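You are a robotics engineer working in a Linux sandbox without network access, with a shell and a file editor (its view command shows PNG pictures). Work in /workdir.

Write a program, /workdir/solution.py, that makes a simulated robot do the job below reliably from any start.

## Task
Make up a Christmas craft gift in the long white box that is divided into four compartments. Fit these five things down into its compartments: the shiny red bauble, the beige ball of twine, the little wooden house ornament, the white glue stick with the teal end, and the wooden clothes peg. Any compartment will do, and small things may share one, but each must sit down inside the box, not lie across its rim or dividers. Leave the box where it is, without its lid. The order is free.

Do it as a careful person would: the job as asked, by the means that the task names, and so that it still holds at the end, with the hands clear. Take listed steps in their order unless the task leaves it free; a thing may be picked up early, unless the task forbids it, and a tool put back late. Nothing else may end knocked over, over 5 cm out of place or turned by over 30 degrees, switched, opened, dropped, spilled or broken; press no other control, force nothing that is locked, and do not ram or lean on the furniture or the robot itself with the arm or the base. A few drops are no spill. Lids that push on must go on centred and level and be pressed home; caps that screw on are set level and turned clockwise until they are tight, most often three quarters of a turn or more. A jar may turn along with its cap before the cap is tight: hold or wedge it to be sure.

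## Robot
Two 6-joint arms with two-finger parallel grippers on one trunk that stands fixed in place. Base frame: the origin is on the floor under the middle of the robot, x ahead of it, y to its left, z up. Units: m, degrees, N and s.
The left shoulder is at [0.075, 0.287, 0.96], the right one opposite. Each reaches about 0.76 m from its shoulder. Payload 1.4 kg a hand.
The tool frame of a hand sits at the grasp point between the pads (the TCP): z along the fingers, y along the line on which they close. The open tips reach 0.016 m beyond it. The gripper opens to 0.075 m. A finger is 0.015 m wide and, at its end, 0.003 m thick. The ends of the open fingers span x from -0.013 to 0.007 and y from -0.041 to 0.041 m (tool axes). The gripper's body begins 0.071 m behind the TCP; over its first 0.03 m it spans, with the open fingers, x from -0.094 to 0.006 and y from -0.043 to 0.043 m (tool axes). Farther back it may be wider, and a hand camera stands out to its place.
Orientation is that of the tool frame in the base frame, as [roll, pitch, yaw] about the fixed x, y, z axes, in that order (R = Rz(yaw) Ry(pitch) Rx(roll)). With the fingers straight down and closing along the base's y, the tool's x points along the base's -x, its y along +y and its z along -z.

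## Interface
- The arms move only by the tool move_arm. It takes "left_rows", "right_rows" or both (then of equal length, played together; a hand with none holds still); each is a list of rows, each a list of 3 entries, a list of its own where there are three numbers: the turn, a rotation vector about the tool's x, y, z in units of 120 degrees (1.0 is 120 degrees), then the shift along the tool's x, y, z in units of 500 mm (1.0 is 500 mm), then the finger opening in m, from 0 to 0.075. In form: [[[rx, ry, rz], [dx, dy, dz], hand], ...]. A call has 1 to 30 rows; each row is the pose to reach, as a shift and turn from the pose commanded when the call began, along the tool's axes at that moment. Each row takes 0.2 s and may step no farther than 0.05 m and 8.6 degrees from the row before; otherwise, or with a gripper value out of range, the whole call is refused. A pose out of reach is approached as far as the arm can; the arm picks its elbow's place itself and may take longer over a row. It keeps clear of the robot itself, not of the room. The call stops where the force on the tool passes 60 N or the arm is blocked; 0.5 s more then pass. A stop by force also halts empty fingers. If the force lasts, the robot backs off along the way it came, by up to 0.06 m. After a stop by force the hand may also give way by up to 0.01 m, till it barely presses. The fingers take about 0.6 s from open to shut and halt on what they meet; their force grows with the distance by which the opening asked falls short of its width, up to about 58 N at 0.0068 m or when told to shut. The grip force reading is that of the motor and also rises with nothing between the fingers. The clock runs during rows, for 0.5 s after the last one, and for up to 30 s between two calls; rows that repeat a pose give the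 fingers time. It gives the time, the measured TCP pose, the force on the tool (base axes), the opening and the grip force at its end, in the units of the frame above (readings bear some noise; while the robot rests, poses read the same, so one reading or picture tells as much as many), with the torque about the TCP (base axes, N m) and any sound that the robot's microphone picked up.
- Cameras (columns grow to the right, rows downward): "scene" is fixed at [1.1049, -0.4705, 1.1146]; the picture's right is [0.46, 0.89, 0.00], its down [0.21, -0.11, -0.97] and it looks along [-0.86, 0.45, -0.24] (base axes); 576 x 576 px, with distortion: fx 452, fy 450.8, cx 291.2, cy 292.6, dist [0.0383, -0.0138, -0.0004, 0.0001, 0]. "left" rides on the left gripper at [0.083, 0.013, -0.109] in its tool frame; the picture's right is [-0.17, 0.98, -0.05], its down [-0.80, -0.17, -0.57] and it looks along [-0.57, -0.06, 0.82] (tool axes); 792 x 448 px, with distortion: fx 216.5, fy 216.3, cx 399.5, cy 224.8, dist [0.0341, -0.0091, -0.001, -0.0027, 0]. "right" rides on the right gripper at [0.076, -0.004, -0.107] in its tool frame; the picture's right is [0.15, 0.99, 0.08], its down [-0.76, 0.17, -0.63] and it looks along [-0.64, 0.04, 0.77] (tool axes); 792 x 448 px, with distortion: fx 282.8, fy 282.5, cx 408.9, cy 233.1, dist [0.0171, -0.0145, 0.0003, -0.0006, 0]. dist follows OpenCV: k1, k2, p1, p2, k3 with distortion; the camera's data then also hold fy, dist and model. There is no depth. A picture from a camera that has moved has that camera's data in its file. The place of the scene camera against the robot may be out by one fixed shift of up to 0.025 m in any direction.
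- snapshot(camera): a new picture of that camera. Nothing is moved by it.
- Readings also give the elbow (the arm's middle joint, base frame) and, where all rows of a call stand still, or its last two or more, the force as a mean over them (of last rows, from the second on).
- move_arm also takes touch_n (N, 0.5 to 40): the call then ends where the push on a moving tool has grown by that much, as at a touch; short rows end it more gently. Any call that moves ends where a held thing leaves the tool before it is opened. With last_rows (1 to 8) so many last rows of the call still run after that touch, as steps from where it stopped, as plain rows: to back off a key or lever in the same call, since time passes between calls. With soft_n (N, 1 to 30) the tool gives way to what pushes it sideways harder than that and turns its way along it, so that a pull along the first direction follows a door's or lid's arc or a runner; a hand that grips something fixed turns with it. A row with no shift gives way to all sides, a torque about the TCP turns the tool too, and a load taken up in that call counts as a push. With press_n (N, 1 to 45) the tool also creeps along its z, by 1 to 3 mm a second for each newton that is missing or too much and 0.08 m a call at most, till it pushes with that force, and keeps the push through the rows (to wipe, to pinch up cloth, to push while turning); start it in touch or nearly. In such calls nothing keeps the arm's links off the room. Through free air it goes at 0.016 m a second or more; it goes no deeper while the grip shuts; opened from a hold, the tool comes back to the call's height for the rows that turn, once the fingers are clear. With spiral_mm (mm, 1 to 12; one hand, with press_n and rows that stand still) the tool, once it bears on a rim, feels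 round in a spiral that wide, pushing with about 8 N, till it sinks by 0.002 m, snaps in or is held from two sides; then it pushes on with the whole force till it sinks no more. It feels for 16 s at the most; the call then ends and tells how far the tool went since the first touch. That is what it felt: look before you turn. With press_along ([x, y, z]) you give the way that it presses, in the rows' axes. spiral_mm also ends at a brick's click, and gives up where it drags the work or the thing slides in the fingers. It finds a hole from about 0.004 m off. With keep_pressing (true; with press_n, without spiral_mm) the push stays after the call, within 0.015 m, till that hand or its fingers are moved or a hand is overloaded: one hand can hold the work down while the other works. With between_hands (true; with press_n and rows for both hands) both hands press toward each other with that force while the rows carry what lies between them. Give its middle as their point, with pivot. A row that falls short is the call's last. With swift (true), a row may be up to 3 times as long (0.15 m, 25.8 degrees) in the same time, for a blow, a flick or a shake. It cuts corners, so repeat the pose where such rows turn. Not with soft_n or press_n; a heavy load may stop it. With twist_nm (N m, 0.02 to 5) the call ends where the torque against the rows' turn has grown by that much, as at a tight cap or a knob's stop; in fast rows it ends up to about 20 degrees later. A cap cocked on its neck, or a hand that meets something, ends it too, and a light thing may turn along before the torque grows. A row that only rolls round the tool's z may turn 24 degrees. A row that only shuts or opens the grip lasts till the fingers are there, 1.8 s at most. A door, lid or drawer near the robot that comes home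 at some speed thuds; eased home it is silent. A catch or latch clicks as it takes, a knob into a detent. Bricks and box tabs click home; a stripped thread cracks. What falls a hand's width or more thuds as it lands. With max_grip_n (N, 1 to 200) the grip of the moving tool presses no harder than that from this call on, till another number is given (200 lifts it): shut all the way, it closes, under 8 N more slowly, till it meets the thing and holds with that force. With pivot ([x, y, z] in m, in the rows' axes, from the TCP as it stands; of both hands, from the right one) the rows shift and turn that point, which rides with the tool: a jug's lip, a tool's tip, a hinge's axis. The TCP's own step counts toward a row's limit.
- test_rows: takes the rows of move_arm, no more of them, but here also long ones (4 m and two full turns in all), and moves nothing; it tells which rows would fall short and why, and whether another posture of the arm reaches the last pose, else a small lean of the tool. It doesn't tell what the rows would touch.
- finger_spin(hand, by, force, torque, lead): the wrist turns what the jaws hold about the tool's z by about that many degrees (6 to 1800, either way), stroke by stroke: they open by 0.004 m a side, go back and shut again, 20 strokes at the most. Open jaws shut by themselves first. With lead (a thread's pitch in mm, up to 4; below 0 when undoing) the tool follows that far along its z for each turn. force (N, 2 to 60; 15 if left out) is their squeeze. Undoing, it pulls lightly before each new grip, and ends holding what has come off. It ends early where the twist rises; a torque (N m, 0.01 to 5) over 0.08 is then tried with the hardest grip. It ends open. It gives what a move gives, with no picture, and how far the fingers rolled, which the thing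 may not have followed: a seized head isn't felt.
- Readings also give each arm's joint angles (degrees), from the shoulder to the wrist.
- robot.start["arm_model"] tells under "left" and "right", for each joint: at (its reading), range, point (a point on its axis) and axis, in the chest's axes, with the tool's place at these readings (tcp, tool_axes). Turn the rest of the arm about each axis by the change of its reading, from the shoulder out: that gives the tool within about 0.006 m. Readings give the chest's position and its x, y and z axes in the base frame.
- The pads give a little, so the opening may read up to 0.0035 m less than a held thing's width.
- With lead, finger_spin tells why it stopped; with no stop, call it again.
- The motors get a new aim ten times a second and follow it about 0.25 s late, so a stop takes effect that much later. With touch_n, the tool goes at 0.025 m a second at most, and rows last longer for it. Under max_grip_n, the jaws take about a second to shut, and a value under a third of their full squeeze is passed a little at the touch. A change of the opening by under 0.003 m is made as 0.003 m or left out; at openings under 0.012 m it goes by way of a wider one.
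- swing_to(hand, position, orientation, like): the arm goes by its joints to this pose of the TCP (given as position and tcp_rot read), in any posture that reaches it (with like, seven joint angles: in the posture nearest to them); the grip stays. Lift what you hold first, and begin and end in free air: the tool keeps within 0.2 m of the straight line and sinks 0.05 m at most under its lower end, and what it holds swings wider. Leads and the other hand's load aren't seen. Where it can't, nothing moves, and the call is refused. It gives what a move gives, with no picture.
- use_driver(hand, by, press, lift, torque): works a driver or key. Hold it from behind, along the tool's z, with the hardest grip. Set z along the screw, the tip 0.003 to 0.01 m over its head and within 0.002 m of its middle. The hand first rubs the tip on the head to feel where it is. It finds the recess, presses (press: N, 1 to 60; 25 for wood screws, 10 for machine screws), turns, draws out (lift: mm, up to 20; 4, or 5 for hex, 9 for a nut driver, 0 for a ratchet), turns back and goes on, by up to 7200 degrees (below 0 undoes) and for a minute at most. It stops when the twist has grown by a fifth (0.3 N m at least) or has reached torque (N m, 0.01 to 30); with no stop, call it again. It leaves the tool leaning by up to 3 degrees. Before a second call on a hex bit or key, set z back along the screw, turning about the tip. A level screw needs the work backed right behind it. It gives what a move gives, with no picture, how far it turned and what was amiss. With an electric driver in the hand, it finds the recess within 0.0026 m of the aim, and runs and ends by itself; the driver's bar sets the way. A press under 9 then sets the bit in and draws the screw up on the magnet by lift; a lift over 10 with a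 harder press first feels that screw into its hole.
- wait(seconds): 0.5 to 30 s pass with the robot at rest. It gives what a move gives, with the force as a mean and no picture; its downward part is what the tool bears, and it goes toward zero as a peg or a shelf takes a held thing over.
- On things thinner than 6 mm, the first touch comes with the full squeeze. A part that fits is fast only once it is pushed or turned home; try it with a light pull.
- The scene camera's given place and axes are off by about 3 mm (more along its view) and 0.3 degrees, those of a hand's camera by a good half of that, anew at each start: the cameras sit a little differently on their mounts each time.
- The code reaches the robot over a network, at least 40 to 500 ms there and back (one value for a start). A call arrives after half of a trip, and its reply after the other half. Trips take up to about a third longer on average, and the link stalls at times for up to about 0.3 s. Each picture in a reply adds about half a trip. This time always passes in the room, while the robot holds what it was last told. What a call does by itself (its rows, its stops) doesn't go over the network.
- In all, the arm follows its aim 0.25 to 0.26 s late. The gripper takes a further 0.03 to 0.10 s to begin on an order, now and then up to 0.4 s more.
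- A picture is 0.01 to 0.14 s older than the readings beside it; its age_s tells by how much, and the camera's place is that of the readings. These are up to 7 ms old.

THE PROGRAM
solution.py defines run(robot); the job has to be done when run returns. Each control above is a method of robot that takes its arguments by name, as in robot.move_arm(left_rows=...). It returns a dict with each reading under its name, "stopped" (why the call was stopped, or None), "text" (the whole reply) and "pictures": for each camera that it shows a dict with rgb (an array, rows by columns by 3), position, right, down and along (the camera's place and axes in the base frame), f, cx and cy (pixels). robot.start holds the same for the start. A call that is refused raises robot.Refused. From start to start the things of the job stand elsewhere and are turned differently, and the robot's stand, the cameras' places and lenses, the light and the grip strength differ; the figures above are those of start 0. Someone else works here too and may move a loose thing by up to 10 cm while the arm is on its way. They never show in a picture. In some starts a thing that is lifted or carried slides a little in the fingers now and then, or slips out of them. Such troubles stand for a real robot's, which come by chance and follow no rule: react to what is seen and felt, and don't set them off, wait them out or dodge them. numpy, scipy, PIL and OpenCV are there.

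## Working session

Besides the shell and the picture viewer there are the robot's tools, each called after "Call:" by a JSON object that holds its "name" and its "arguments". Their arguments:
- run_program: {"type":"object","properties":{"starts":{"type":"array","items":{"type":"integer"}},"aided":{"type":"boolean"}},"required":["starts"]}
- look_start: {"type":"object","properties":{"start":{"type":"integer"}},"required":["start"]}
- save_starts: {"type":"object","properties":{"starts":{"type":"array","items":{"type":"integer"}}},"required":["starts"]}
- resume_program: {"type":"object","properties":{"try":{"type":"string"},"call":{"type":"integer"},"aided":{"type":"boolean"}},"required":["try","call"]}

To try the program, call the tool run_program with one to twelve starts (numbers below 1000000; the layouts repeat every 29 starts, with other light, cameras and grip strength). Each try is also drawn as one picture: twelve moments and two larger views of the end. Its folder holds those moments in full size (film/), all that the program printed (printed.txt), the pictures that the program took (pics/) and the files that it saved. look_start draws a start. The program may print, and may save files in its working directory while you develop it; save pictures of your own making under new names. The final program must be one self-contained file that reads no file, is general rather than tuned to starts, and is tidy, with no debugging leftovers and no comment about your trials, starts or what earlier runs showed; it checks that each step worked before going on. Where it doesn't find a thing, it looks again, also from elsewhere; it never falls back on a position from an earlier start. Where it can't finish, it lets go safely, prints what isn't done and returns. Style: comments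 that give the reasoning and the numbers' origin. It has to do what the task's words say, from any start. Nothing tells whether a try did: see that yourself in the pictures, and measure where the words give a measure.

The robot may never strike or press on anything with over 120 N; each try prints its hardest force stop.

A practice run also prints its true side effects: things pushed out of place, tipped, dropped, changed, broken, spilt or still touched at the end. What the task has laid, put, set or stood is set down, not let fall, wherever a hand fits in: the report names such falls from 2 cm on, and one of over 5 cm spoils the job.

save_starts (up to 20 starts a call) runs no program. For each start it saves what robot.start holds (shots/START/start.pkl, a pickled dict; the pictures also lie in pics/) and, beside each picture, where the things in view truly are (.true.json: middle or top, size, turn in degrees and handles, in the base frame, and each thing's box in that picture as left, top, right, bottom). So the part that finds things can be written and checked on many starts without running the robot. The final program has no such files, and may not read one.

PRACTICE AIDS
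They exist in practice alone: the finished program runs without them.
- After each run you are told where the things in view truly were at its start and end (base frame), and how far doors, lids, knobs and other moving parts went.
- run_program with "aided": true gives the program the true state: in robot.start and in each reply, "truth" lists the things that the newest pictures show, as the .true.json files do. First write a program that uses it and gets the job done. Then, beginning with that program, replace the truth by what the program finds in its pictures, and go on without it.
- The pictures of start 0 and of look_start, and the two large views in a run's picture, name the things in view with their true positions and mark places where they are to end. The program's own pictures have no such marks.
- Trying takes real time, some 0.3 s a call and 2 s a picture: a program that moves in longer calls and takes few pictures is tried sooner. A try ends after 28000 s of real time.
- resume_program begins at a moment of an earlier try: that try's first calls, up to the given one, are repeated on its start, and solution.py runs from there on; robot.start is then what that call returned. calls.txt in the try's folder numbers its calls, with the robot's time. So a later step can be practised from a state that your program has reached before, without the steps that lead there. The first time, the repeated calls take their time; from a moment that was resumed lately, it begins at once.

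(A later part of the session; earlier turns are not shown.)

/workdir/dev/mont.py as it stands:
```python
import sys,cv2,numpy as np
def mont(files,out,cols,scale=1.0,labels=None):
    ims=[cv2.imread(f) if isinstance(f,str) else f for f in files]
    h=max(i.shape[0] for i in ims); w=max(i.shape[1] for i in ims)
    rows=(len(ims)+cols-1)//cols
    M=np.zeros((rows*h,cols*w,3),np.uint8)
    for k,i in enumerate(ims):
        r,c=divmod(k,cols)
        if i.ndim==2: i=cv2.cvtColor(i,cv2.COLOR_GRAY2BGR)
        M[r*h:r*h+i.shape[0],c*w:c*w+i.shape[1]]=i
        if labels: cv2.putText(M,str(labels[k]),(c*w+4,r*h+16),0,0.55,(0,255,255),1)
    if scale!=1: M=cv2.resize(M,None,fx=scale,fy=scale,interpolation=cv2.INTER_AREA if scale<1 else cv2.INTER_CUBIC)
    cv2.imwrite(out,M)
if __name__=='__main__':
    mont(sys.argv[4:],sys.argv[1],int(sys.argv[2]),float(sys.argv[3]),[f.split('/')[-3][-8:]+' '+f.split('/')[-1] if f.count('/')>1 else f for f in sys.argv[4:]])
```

Call:
{"name": "run_program", "arguments": {"starts": [16,17,19,20,21,22], "aided": true}}

```text
start 16: the program ran to its end; ended at 420 s after 206 calls; force stops 0; side effects: none; picture: runs/015_start16/film.png
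truly, at the start (base frame, m): boxed bauble middle [0.413, -0.22, 0.783], turned -95.0 degrees; divided bauble box middle [0.439, 0.058, 0.784], turned 92.0 degrees; ball of twine middle [0.504, 0.243, 0.781], turned 137.0 degrees; wooden house ornament middle [0.615, 0.093, 0.797], turned 158.0 degrees; glue stick middle [0.542, -0.242, 0.763], turned -84.0 degrees; clothes peg middle [0.354, -0.146, 0.756], turned -79.0 degrees; right table drawer middle [0.521, -0.246, 0.645], slid to 0.0 (shut 0.0, open 0.32); small green fold-out paper ornament middle [0.636, -0.266, 0.752], turned -180.0 degrees; green fold-out ornament cover middle [0.654, -0.251, 0.754], turned to -0.0 degrees (shut 0.0, open 355.0)
truly, at the end (base frame, m): boxed bauble middle [0.434, 0.089, 0.775], turned 80.0 degrees; divided bauble box middle [0.439, 0.058, 0.784], turned 92.0 degrees; ball of twine middle [0.425, 0.158, 0.785], turned 153.0 degrees; wooden house ornament middle [0.421, -0.031, 0.801], turned -149.0 degrees; glue stick middle [0.438, 0.02, 0.768], turned -88.0 degrees; clothes peg middle [0.449, -0.056, 0.76], turned 2.0 degrees
truly, parts that move: right table drawer slides from 0 (shut) to 320 (open) mm: 0 at the start, 0 to 0 on the way, 0 at the end; green fold-out ornament cover turns from 0 (shut) to 355 (open) degrees: -0 at the start, -0 to -0 on the way, -0 at the end; left table drawer slides from 0 (shut) to 320 (open) mm: 0 at the start, 0 to 0 on the way, 0 at the end; brown fold-out ornament cover turns from 0 (shut) to 355 (open) degrees: 354.7 at the start, 354.7 to 354.7 on the way, 354.7 at the end
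All five things sit in the box's compartments.

start 17: the program ran to its end; ended at 611 s after 281 calls; force stops 0; side effects: none; picture: runs/015_start17/film.png
truly, at the start (base frame, m): boxed bauble middle [0.47, -0.275, 0.795], turned -89.0 degrees; divided bauble box middle [0.607, -0.046, 0.796], turned 128.0 degrees; ball of twine middle [0.451, 0.174, 0.793], turned -170.0 degrees; wooden house ornament middle [0.635, 0.148, 0.81], turned 91.0 degrees; glue stick middle [0.604, -0.305, 0.775], turned -96.0 degrees; clothes peg middle [0.414, -0.122, 0.769], turned -32.0 degrees
truly, at the end (base frame, m): boxed bauble middle [0.631, -0.063, 0.791], turned -39.0 degrees; divided bauble box middle [0.605, -0.046, 0.796], turned 128.0 degrees; ball of twine middle [0.547, 0.034, 0.797], turned 122.0 degrees; wooden house ornament middle [0.583, -0.032, 0.814], turned 66.0 degrees; glue stick middle [0.549, -0.266, 0.776], turned -103.0 degrees; clothes peg middle [0.618, -0.098, 0.773], turned 20.0 degrees
truly, parts that move: left table drawer slides from 0 (shut) to 320 (open) mm: 0 at the start, 0 to 0 on the way, 0 at the end; right table drawer slides from 0 (shut) to 320 (open) mm: 0 at the start, 0 to 0 on the way, 0 at the end; green fold-out ornament cover turns from 0 (shut) to 355 (open) degrees: -0 at the start, -0 to -0 on the way, -0 at the end; brown fold-out ornament cover turns from 0 (shut) to 355 (open) degrees: 354.6 at the start, 354.6 to 354.6 on the way, 354.6 at the end
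The glue stick: it is not where it was.
The glue stick: it is not where it was.
The glue stick: it is not where it was.
The glue stick: it is not where it was.
The glue stick: it is not where it was.
The glue stick: it is not where it was.
Not done: the glue stick is not in the box.

start 19: the program ran to its end; ended at 391 s after 210 calls; force stops 0; side effects: none; picture: runs/015_start19/film.png
truly, at the start (base frame, m): boxed bauble middle [0.457, -0.238, 0.785], turned -85.0 degrees; divided bauble box middle [0.569, -0.074, 0.787], turned 6.0 degrees; ball of twine middle [0.358, 0.184, 0.784], turned 171.0 degrees; wooden house ornament middle [0.619, 0.135, 0.8], turned -61.0 degrees; glue stick middle [0.595, -0.233, 0.766], turned -66.0 degrees; clothes peg middle [0.386, -0.262, 0.759], turned -21.0 degrees
truly, at the end (base frame, m): boxed bauble middle [0.602, -0.073, 0.783], turned 140.0 degrees; divided bauble box middle [0.569, -0.074, 0.787], turned 6.0 degrees; ball of twine middle [0.669, -0.065, 0.788], turned 134.0 degrees; wooden house ornament middle [0.478, -0.073, 0.804], turned -57.0 degrees; glue stick middle [0.542, -0.075, 0.77], turned 5.0 degrees; clothes peg middle [0.453, -0.074, 0.763], turned 98.0 degrees; gift card middle [0.61, 0.543, 0.754], turned -85.0 degrees
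truly, parts that move: left table drawer slides from 0 (shut) to 320 (open) mm: 0 at the start, 0 to 0 on the way, 0 at the end; right table drawer slides from 0 (shut) to 320 (open) mm: 0 at the start, 0 to 0 on the way, 0 at the end; green fold-out ornament cover turns from 0 (shut) to 355 (open) degrees: -0 at the start, -0 to -0 on the way, -0 at the end; brown fold-out ornament cover turns from 0 (shut) to 355 (open) degrees: 354.7 at the start, 354.7 to 354.7 on the way, 354.7 at the end
All five things sit in the box's compartments.

start 20: the program ran to its end; ended at 443 s after 239 calls; force stops 0; side effects: none; picture: runs/015_start20/film.png
truly, at the start (base frame, m): boxed bauble middle [0.5, -0.254, 0.8], turned -87.0 degrees; divided bauble box middle [0.557, 0.015, 0.802], turned 153.0 degrees; ball of twine middle [0.424, 0.255, 0.798], turned 98.0 degrees; wooden house ornament middle [0.535, 0.304, 0.815], turned -27.0 degrees; glue stick middle [0.646, -0.256, 0.781], turned -104.0 degrees; clothes peg middle [0.558, -0.184, 0.774], turned 108.0 degrees
truly, at the end (base frame, m): boxed bauble middle [0.641, -0.024, 0.803], turned -45.0 degrees; divided bauble box middle [0.558, 0.013, 0.802], turned 153.0 degrees; ball of twine middle [0.589, -0.001, 0.802], turned 162.0 degrees; wooden house ornament middle [0.451, 0.057, 0.819], turned -89.0 degrees; glue stick middle [0.53, 0.025, 0.785], turned 156.0 degrees; clothes peg middle [0.484, 0.07, 0.778], turned 72.0 degrees
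truly, parts that move: left table drawer slides from 0 (shut) to 320 (open) mm: 0 at the start, 0 to 0 on the way, 0 at the end; right table drawer slides from 0 (shut) to 320 (open) mm: 0 at the start, 0 to 0 on the way, 0 at the end; green fold-out ornament cover turns from 0 (shut) to 355 (open) degrees: -0 at the start, -0 to -0 on the way, -0 at the end; brown fold-out ornament cover turns from 0 (shut) to 355 (open) degrees: 354.7 at the start, 354.7 to 354.7 on the way, 354.7 at the end
The glue stick: the right arm stopped: stopped in row 9 (right hand): the held thing left the tool; the commanded pose is now the measured one.
All five things sit in the box's compartments.

start 21: the program ran to its end; ended at 466 s after 218 calls; force stops 0; side effects: none; picture: runs/015_start21/film.png
truly, at the start (base frame, m): boxed bauble middle [0.48, -0.217, 0.792], turned -84.0 degrees; divided bauble box middle [0.58, -0.002, 0.793], turned -162.0 degrees; ball of twine middle [0.509, 0.194, 0.79], turned -135.0 degrees; wooden house ornament middle [0.622, 0.238, 0.806], turned -11.0 degrees; glue stick middle [0.633, -0.214, 0.772], turned -80.0 degrees; clothes peg middle [0.407, -0.087, 0.765], turned -71.0 degrees
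truly, at the end (base frame, m): boxed bauble middle [0.553, -0.01, 0.786], turned 120.0 degrees; divided bauble box middle [0.583, 0.001, 0.793], turned -161.0 degrees; ball of twine middle [0.618, 0.0, 0.794], turned -77.0 degrees; wooden house ornament middle [0.676, 0.03, 0.81], turned -3.0 degrees; glue stick middle [0.491, -0.027, 0.777], turned 20.0 degrees; clothes peg middle [0.474, -0.051, 0.769], turned -67.0 degrees
truly, parts that move: left table drawer slides from 0 (shut) to 320 (open) mm: 0 at the start, 0 to 0 on the way, 0 at the end; right table drawer slides from 0 (shut) to 320 (open) mm: 0 at the start, 0 to 0 on the way, 0 at the end; green fold-out ornament cover turns from 0 (shut) to 355 (open) degrees: -0 at the start, -0 to -0 on the way, -0 at the end; brown fold-out ornament cover turns from 0 (shut) to 355 (open) degrees: 354.7 at the start, 354.7 to 354.7 on the way, 354.7 at the end
All five things sit in the box's compartments.

start 22: the program ran to its end; ended at 485 s after 231 calls; force stops 0; side effects: none; picture: runs/015_start22/film.png
truly, at the start (base frame, m): boxed bauble middle [0.378, -0.296, 0.792], turned -96.0 degrees; divided bauble box middle [0.498, -0.091, 0.793], turned 21.0 degrees; ball of twine middle [0.528, 0.137, 0.79], turned 40.0 degrees; wooden house ornament middle [0.554, 0.27, 0.807], turned 106.0 degrees; glue stick middle [0.52, -0.322, 0.773], turned -84.0 degrees; clothes peg middle [0.316, -0.313, 0.766], turned -87.0 degrees; green fold-out ornament cover middle [0.6, -0.329, 0.763], turned to -0.0 degrees (shut 0.0, open 355.0); small green fold-out paper ornament middle [0.598, -0.353, 0.761], turned -134.0 degrees; right table drawer middle [0.486, -0.325, 0.654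], slid to 0.0 (shut 0.0, open 0.32)
truly, at the end (base frame, m): boxed bauble middle [0.465, -0.1, 0.787], turned 133.0 degrees; divided bauble box middle [0.498, -0.091, 0.793], turned 21.0 degrees; ball of twine middle [0.589, -0.049, 0.794], turned 15.0 degrees; wooden house ornament middle [0.394, -0.128, 0.811], turned 137.0 degrees; glue stick middle [0.538, -0.083, 0.777], turned -159.0 degrees; clothes peg middle [0.417, -0.127, 0.77], turned 110.0 degrees; small green fold-out paper ornament middle [0.598, -0.353, 0.761], turned -134.0 degrees
truly, parts that move: green fold-out ornament cover turns from 0 (shut) to 355 (open) degrees: -0 at the start, -0 to -0 on the way, -0 at the end; right table drawer slides from 0 (shut) to 320 (open) mm: 0 at the start, 0 to 0 on the way, 0 at the end; left table drawer slides from 0 (shut) to 320 (open) mm: 0 at the start, 0 to 0 on the way, 0 at the end; brown fold-out ornament cover turns from 0 (shut) to 355 (open) degrees: 354.7 at the start, 354.7 to 354.7 on the way, 354.7 at the end
All five things sit in the box's compartments.
```

```bash
cd /workdir; cp solution.py dev/sol015.py; for s in 16 17 19 20 21 22; do echo == $s; grep -E "find .* \(\) |END|ODD" runs/015_start$s/log.txt | sed -E 's/\[[0-9, ]{20,}\]//; s/ +/ /g; s/rpy\[[^]]*\]//' | cut -c1-120; grep MEM runs/015_start$s/log.txt | tail -1; done; grep -E "glue" runs/015_start17/log.txt | cut -c1-150 | head -20
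```

```text
== 16
[18 44s] find red bauble () -> 1.06 [253.3 -32.2 26.7]  ERR [-1. 0.6 -0.5] 17s
[18 44s] find glue stick () -> 1.27 [301.6 92.5 13.6]  ERR [-1.8 -0. 1.8] 6s
[18 44s] find ball of twine () -> 1.59 [-182.5 70.6 29.6]  ERR [ 0.1 -0.8 -0.1] 3s
[18 44s] find wooden house () -> 0.98 [-29.2 176.9 27.4]  ERR [-1.6 -1.2 0.1] 19s
[18 44s] find clothes peg () -> 1.06 [200.6 -91. 4. ]  ERR [-0.3 1.1 -0.8] 11s
[206 420s] END real 665s cpu 149s pics 29
[202 405s] MEM 418
== 17
[17 41s] find red bauble () -> 1.01 [ 79.6 -233.2 24.8]  ERR [ 0.9 1.5 -1.4] 16s
[17 41s] find glue stick () -> 0.98 [ 200.7 -161.7 12.5]  ERR [-1.5 0.2 0.7] 6s
[17 41s] find ball of twine () -> 1.56 [-268.7 13.5 28.6]  ERR [ 0.7 1. -1.1] 3s
[17 41s] find wooden house () -> 0.88 [-134.9 140.4 27.8]  ERR [ 0.1 0.4 -0.5] 20s
[17 41s] find clothes peg () -> 0.87 [ -59. -197.8 4. ]  ERR [-0. 1.1 -1.8] 11s
[75 178s] find clothes peg () -> 0.17 [ 241.7 -134. 4. ]  ERR [ 195.4 -116.9 -5.8] 10s
[95 235s] find clothes peg () -> 0.14 [ 45.5 -20. 8. ]  ERR [-0.8 -2.9 -1.8] 18s
[281 611s] END real 984s cpu 307s pics 61
[80 202s] MEM 514
== 19
[17 56s] find red bauble () -> 0.93 [-128.1 -128.2 25.2]  ERR [ 0.3 0.3 -2. ] 16s
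[17 56s] find glue stick () -> 1.17 [ 8.4 -159.9 12.6]  ERR [-0.8 1. 0.8] 5s
[17 56s] find ball of twine () -> 1.50 [-185.1 277.8 28.9]  ERR [-2.2 -0.8 -0.8] 3s
[17 56s] find wooden house () -> 0.75 [ 69.4 203.7 27.8]  ERR [-2.4 -0.6 0.5] 19s
[17 56s] find clothes peg () -> 0.87 [-202.2 -167.2 4. ]  ERR [-0.5 0.7 -0.8] 10s
[210 391s] END real 658s cpu 180s pics 31
[52 130s] MEM 381
== 20
[17 36s] find red bauble () -> 0.95 [ 59.1 -244.6 26.1]  ERR [-1.5 0.8 -0.3] 16s
[17 36s] find glue stick () -> 1.17 [ 201.4 -202.1 12.6]  ERR [-0.9 -1. 0.8] 6s
[17 36s] find ball of twine () -> 1.33 [-227.2 152.9 27.1]  ERR [ 0.3 -0.5 -1.6] 3s
[17 36s] find wooden house () -> 0.97 [-151.7 247.2 24.8]  ERR [ 0.5 -1.1 -2.5] 18s
[17 36s] find clothes peg () -> 0.83 [ 92.2 -177.7 4. ]  ERR [ 0.9 -0.8 -0.8] 12s
[74 158s] ODD {'stopped': 'stopped in row 9 (right hand): the held thing left the tool; the commanded pose is now the me
[239 443s] END real 699s cpu 169s pics 32
[56 119s] MEM 416
== 21
[17 57s] find red bauble () -> 0.95 [-157.4 -149.6 25.1]  ERR [-0.6 1.7 -2.3] 17s
[17 57s] find glue stick () -> 1.27 [ -16.7 -217.5 11.9]  ERR [-1.6 0.5 0.1] 6s
[17 57s] find ball of twine () -> 1.37 [ -7.2 207.5 29.5]  ERR [-0.2 -0.9 -0.2] 3s
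[17 57s] find wooden house () -> 0.59 [113.7 215.3 28.1]  ERR [ 0.4 -1.3 0.8] 21s
[20 96s] find clothes peg () -> 0.98 [-190.3 -26.8 4. ]  ERR [ 0.5 0.6 -0.8] 10s
[218 466s] END real 712s cpu 186s pics 32
[19 96s] MEM 448
== 22
[18 38s] find red bauble () -> 0.90 [-174.7 -128.5 25.5]  ERR [-0. -0.3 -2.3] 16s
[18 38s] find glue stick () -> 1.20 [ -64. -222.5 12.3]  ERR [-1.8 1. -0.5] 6s
[18 38s] find ball of twine () -> 1.32 [110.2 201.5 29.4]  ERR [ 0.5 -0.6 -0.3] 3s
[18 38s] find wooden house () -> 0.73 [180.6 314.7 28. ]  ERR [-0.1 -0.9 -0.3] 19s
[21 76s] find clothes peg () -> 0.88 [-250.8 -143.4 4. ]  ERR [-1.4 -1.4 -1.8] 10s
[231 485s] END real 733s cpu 176s pics 36
[20 76s] MEM 455
[17 41s]  find glue stick [8, 6, 4, 2, 17, 15, 13, 11] () -> 0.98 [ 200.7 -161.7   12.5] rpy[-0.  0. 46.] ERR [-1.5  0.2  0.7] 6s
[99 277s]  find glue stick [99] (0.02, 0.45) -> 1.16 [ 202.  -161.6   11.6] rpy[ 0.  0. 46.] ERR [-0.2  0.2 -0.2] 0s
[99 277s]  find glue stick [99] (0.02, 0.45) -> 1.16 [ 202.1 -161.5   11.6] rpy[ 0.  0. 46.] ERR [-0.2  0.3 -0.2] 0s
[106 284s]  find glue stick [106] (0.02, 0.45) -> 0.16 [ 202.1 -161.3   11.6] rpy[ 0.  0. 46.] ERR [-0.2  0.6 -0.2] 0s
[106 284s] PRINT The glue stick: it is not where it was.
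[110 290s]  find glue stick [110] (0.042, 0.75) -> 1.08 [ 199.9 -163.4   12.4] rpy[-0. -0. 46.] ERR [-2.4 -1.6  0.6] 0s
[112 306s]  find glue stick [112] (0.02, 0.45) -> 0.03 [ 199.9 -163.4   12.4] rpy[-0. -0. 46.] ERR [-2.4 -1.6  0.6] 0s
[112 306s] PRINT The glue stick: it is not where it was.
[115 310s]  find glue stick [115] (0.042, 0.75) -> 1.12 [ 201.4 -160.6   11.3] rpy[ 0.  0. 46.] ERR [-0.8  1.2 -0.5] 0s
[117 326s]  find glue stick [117] (0.02, 0.45) -> 0.44 [ 201.5 -160.7   11.3] rpy[ 0.  0. 46.] ERR [-0.8  1.1 -0.5] 0s
[117 326s] PRINT The glue stick: it is not where it was.
[120 330s]  find glue stick [120] (0.042, 0.75) -> 1.09 [ 201.7 -160.9   11.3] rpy[-0.  0. 46.] ERR [-0.6  0.9 -0.5] 0s
[122 346s]  find glue stick [122] (0.02, 0.45) -> 0.94 [ 203.  -161.    11.5] rpy[ 0.  0. 46.] ERR [ 0.8  0.8 -0.3] 0s
[122 346s]  find glue stick [122] (0.02, 0.45) -> 0.94 [ 202.9 -161.2   11.7] rpy[ 0.  0. 46.] ERR [ 0.6  0.7 -0.1] 0s
[128 351s]  find glue stick [128] (0.02, 0.45) -> 0.08 [ 202.9 -161.    11.7] rpy[ 0.  0. 46.] ERR [65.2 20.2 -1.1] 0s
[128 351s] PRINT The glue stick: it is not where it was.
[132 357s]  find glue stick [132] (0.042, 0.75) -> 0.98 [ 136.2 -181.5   13.1] rpy[ 0.  0. 40.] ERR [-1.5 -0.4  0.3] 0s
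[134 374s]  find glue stick [134] (0.02, 0.45) -> 1.36 [ 135.4 -181.7   12.5] rpy[ 0.  0. 40.] ERR [-2.2 -0.5 -0.3] 0s
[134 374s]  find glue stick [134] (0.02, 0.45) -> 1.36 [ 136.2 -181.1   12.1] rpy[ 0.  0. 40.] ERR [-1.5  0.1 -0.7] 0s
[140 380s]  find glue stick [140] (0.02, 0.45) -> 0.18 [ 136.1 -181.    12.1] rpy[ 0.  0. 40.] ERR [-1.5  0.2 -0.7] 0s
```

```bash
cd /workdir; grep -E "PLAN|peg|revise" runs/015_start17/log.txt | cut -c1-200 | head -44; cd runs/015_start17; ls f*.jpg | tr '\n' ' '; python ../../dev/mont.py /tmp/m.png 3 0.5 f099.jpg f106.jpg f112.jpg f117.jpg f140.jpg $(ls f*.jpg | sed -n 3,6p)
```

```text
[17 41s]  find clothes peg [8, 6, 4, 2, 17, 15, 13, 11] () -> 0.87 [ -59.  -197.8    4. ] rpy[ 0.  0. 21.] ERR [-0.   1.1 -1.8] 11s
[17 41s] PLAN 7.1 R2 risk 1.2 pick tilt 31 cant  -0 lean  31 sk[-0.  0.] grasp [-8.9  0.  20.5] place tilt 26 cant -12 lean  23 spot [ 47.2 -17.6  13.4] rpy[-12.   7.  84.] room 7 3
[17 41s] PLAN 7.1 R3 risk 2.1 pick tilt 34 cant  -0 lean  34 sk[-1.  0.] grasp [-10.1   0.   13.9] place tilt 34 cant -17 lean  30 spot [107.6  -3.5  27.1] rpy[-18.   4.  97.] room 9 -1
[17 41s] PLAN 7.1 R2 risk 2.6 pick tilt 16 cant   2 lean -16 sk[-7.  0.] grasp [-4.3  0.   5. ] place tilt 40 cant  12 lean  39 spot [36.  21.5 43.5] rpy[  50.   29. -106.] room 2 1
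[17 41s] PLAN 7.1 L0 risk 0.4 pick tilt 19 cant   0 lean  19 sk[ 0. -0.] grasp [-4.9  0.   2.9] place tilt 20 cant   4 lean  19 spot [-100.8    7.4   35.5] rpy[  4.   1. -17.] room 3 6
[17 41s] PLAN 7.1 L1 risk 0.3 pick tilt 33 cant  -0 lean  33 sk[0. 0.] grasp [-5.2 -4.6  2. ] place tilt 36 cant   3 lean  36 spot [-25.3  -6.9  34.5] rpy[-4. -3. 92.] room 10 7
[19 74s]  find clothes peg [19] (0.02, 0.45) -> 0.87 [ -59.5 -198.     4. ] rpy[ 0.  0. 20.] ERR [-0.6  0.9 -1.8] 0s
[19 74s]  find clothes peg [19] (0.02, 0.45) -> 0.90 [ -57.8 -197.4    4. ] rpy[ 0.  0. 21.] ERR [ 1.1  1.4 -1.8] 0s
[19 74s]  revise 2s R2 risk 1.4 pick tilt 29 cant  -0 lean  29 sk[0. 0.] grasp [-11.3   0.   21.6] place tilt 26 cant  -9 lean  24 spot [ 46.2 -15.9  12. ] rpy[-9.  5. 83.] room 9 3
[26 82s]  find clothes peg [26] (0.02, 0.45) -> 0.91 [ -53.5 -195.9    4. ] rpy[ 0.  0. 21.] ERR [ 5.5  3.  -1.8] 0s
[26 82s]  find clothes peg [19, 26] (0.02, 0.45) -> 0.74 [ -57.9 -197.5    4. ] rpy[ 0.  0. 21.] ERR [ 1.   1.4 -1.8] 1s
[26 82s]  revise 0s R2 risk 1.4 pick tilt 29 cant  -0 lean  29 sk[0. 0.] grasp [-11.3   0.   21.6] place tilt 26 cant  -9 lean  24 spot [ 46.2 -15.9  12. ] rpy[-9.  5. 83.] room 9 3
[38 99s]   held clothes peg [ 44.6 -17.2  88.2] rpy[-9.  4. 83.] ERR [ 0.4  0.9 -1.6] ray [ 1.3  8.6 -4.9]
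[38 99s]  revise 0s R2 risk 0.7 pick tilt 29 cant   0 lean  29 sk[0. 0.] grasp [-11.5   0.   21.6] place tilt 26 cant  -9 lean  24 spot [ 46.2 -15.9  12. ] rpy[-9.  5. 83.] room 9 3
[53 117s]  find clothes peg [53] (0.042, 0.75) -> 0.42 [ 46.2 -16.7  11.9] rpy[-9.  6. 83.] ERR [-0.1  0.4  2.1] 2s
[53 117s]  find clothes peg [53] (0.126, 0.75) -> 0.42 [ 46.2 -16.7  11.9] rpy[-9.  6. 83.] ERR [-0.1  0.4  2.1] 3s
[55 126s]  find clothes peg [55] (0.042, 0.75) -> 0.47 [ 46.2 -16.7  11.9] rpy[-9.  6. 83.] ERR [-0.1  0.4  2.1] 2s
[55 126s]  find clothes peg [55] (0.126, 0.75) -> 0.47 [ 46.2 -16.7  11.9] rpy[-9.  6. 83.] ERR [-0.1  0.4  2.1] 3s
[57 133s]  find clothes peg [57] (0.042, 0.75) -> 0.74 [ 46.2 -16.7  11.9] rpy[-9.  6. 83.] ERR [-0.1  0.4  2.1] 2s
[57 133s]  find clothes peg [57] (0.126, 0.75) -> 0.74 [ 46.2 -16.7  11.9] rpy[-9.  6. 83.] ERR [-0.1  0.4  2.1] 3s
[57 133s]  find clothes peg [53, 55, 57] (0.168,) -> 0.43 [ 46.2 -16.7  11.9] rpy[-9.  6. 83.] ERR [-0.1  0.4  2.1] 8s
[75 178s]  find clothes peg [66, 64, 62, 60, 75, 73, 71, 69] () -> 0.17 [ 241.7 -134.     4. ] rpy[ 0.  0. 59.] ERR [ 195.4 -116.9   -5.8] 10s
[77 191s]  find clothes peg [77] (0.042, 0.75) -> 0.24 [ 241.6 -134.1    4. ] rpy[ 0.  0. 59.] ERR [ 195.4 -116.9   -5.8] 0s
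[77 191s]  find clothes peg [77] (0.126, 0.75) -> 0.24 [ 241.6 -134.1    4. ] rpy[ 0.  0. 59.] ERR [ 195.4 -116.9   -5.8] 1s
[79 196s]  find clothes peg [79] (0.042, 0.75) -> 0.23 [ 241.7 -134.     4. ] rpy[ 0.  0. 59.] ERR [ 195.4 -116.8   -5.8] 1s
[79 196s]  find clothes peg [79] (0.126, 0.75) -> 0.24 [ 241.7 -134.     4. ] rpy[ 0.  0. 59.] ERR [ 195.4 -116.8   -5.8] 1s
[81 202s]  find clothes peg [81] (0.042, 0.75) -> 0.18 [ 241.7 -133.8    4. ] rpy[ 0.  0. 59.] ERR [ 195.5 -116.6   -5.8] 1s
[81 202s]  find clothes peg [81] (0.126, 0.75) -> 0.18 [ 241.7 -133.8    4. ] rpy[ 0.  0. 59.] ERR [ 195.5 -116.6   -5.8] 2s
[81 202s]  find clothes peg [77, 79, 81] (0.168,) -> 0.21 [ 241.7 -133.8    4. ] rpy[ 0.  0. 59.] ERR [ 195.5 -116.6   -5.8] 6s
[95 235s]  find clothes peg [88, 86, 84, 95, 93, 91] () -> 0.14 [ 45.5 -20.    8. ] rpy[ 0.  0. 82.] ERR [-0.8 -2.9 -1.8] 18s
[97 259s]  find clothes peg [97] (0.042, 0.75) -> 0.86 [ 45.6 -20.7   8. ] rpy[ 0.  0. 83.] ERR [-0.7 -3.6 -1.8] 0s
[97 259s] PLAN 5.1 R3 risk 2.0 pick tilt 33 cant  -0 lean  33 sk[-0.  0.] grasp [-10.3   0.   13.8] place tilt 34 cant -17 lean  29 spot [107.6  -5.7  26.9] rpy[-18.   4.  97.] room 7 -1
[97 259s] PLAN 5.1 R2 risk 2.4 pick tilt 14 cant -11 lean   9 sk[-0. -0.] grasp [-2.8  0.   9.9] place tilt 41 cant  15 lean  38 spot [35.  29.6 40.7] rpy[ 21.  25. -98.] room 3 0
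[97 259s] PLAN 5.1 L0 risk 0.4 pick tilt 19 cant   0 lean  19 sk[0. 0.] grasp [-5.4  0.   1.3] place tilt 20 cant   4 lean  19 spot [-100.7    3.5   34.6] rpy[  4.   1. -15.] room 3 7
[97 259s] PLAN 5.1 L1 risk 0.3 pick tilt 34 cant  -0 lean  34 sk[ 0. -0.] grasp [-5.1 -4.6  2.2] place tilt 37 cant   0 lean  37 spot [-25.4 -11.7  33.7] rpy[-3. -0. 90.] room 11 6
[99 277s]  revise 0s R3 risk 2.2 pick tilt 33 cant  -0 lean  33 sk[-0.  0.] grasp [-10.3   0.   13.8] place tilt 34 cant -17 lean  29 spot [107.7  -5.7  26.9] rpy[-18.   4.  97.] room 7 -2
[110 290s] PLAN 4.9 R2 risk 1.8 pick tilt 43 cant  -0 lean  43 sk[0. 0.] grasp [-13.9   0.   19.4] place tilt 31 cant  -5 lean  31 spot [31.2  3.5 26.6] rpy[-5. 12. 98.] room 10 0
[110 290s] PLAN 4.9 R3 risk 2.5 pick tilt 21 cant -16 lean  13 sk[ 0. -0.] grasp [-2.6  0.  10.5] place tilt 41 cant  14 lean  39 spot [101.7  18.9  40.1] rpy[ 17.  26. -96.] room 4 0
[110 290s] PLAN 4.9 L0 risk 0.3 pick tilt 19 cant   0 lean  19 sk[0. 0.] grasp [-5.6  0.   0.7] place tilt 19 cant   4 lean  19 spot [-100.7    3.5   34.6] rpy[  4.   1. -15.] room 3 7
[110 290s] PLAN 4.9 L1 risk 0.3 pick tilt 34 cant  -0 lean  34 sk[ 0. -0.] grasp [-5.2 -4.6  2.1] place tilt 37 cant   0 lean  37 spot [-25.3 -11.2  33.8] rpy[-3. -0. 90.] room 11 6
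[115 310s] PLAN 5.0 R2 risk 1.8 pick tilt 41 cant  -0 lean  41 sk[0. 0.] grasp [-14.2  -0.   19.6] place tilt 30 cant  -5 lean  29 spot [31.3  1.5 25.7] rpy[-5. 12. 98.] room 12 1
[115 310s] PLAN 5.0 R3 risk 2.5 pick tilt 21 cant -16 lean  13 sk[ 0. -0.] grasp [-2.6  0.  10.5] place tilt 41 cant  14 lean  39 spot [101.7  18.9  40.1] rpy[ 17.  26. -96.] room 4 0
[115 310s] PLAN 5.0 L0 risk 0.3 pick tilt 19 cant   0 lean  19 sk[0. 0.] grasp [-5.6  0.   0.6] place tilt 19 cant   4 lean  19 spot [-100.7    3.5   34.7] rpy[  4.   1. -15.] room 3 7
[115 310s] PLAN 5.0 L1 risk 0.3 pick tilt 34 cant  -0 lean  34 sk[-0. -0.] grasp [-5.2 -4.6  2.1] place tilt 37 cant   0 lean  37 spot [-25.3 -11.2  33.8] rpy[-3. -0. 90.] room 11 6
f019.jpg f026.jpg f053.jpg f055.jpg f057.jpg f077.jpg f079.jpg f081.jpg f097.jpg f099.jpg f106.jpg f110.jpg f112.jpg f115.jpg f117.jpg f120.jpg f122.jpg f128.jpg f132.jpg f134.jpg f140.jpg f144.jpg f146.jpg f152.jpg f156.jpg f158.jpg f164.jpg f193.jpg f195.jpg f198.jpg f204.jpg f234.jpg f236.jpg f241.jpg f280.jpg 
```

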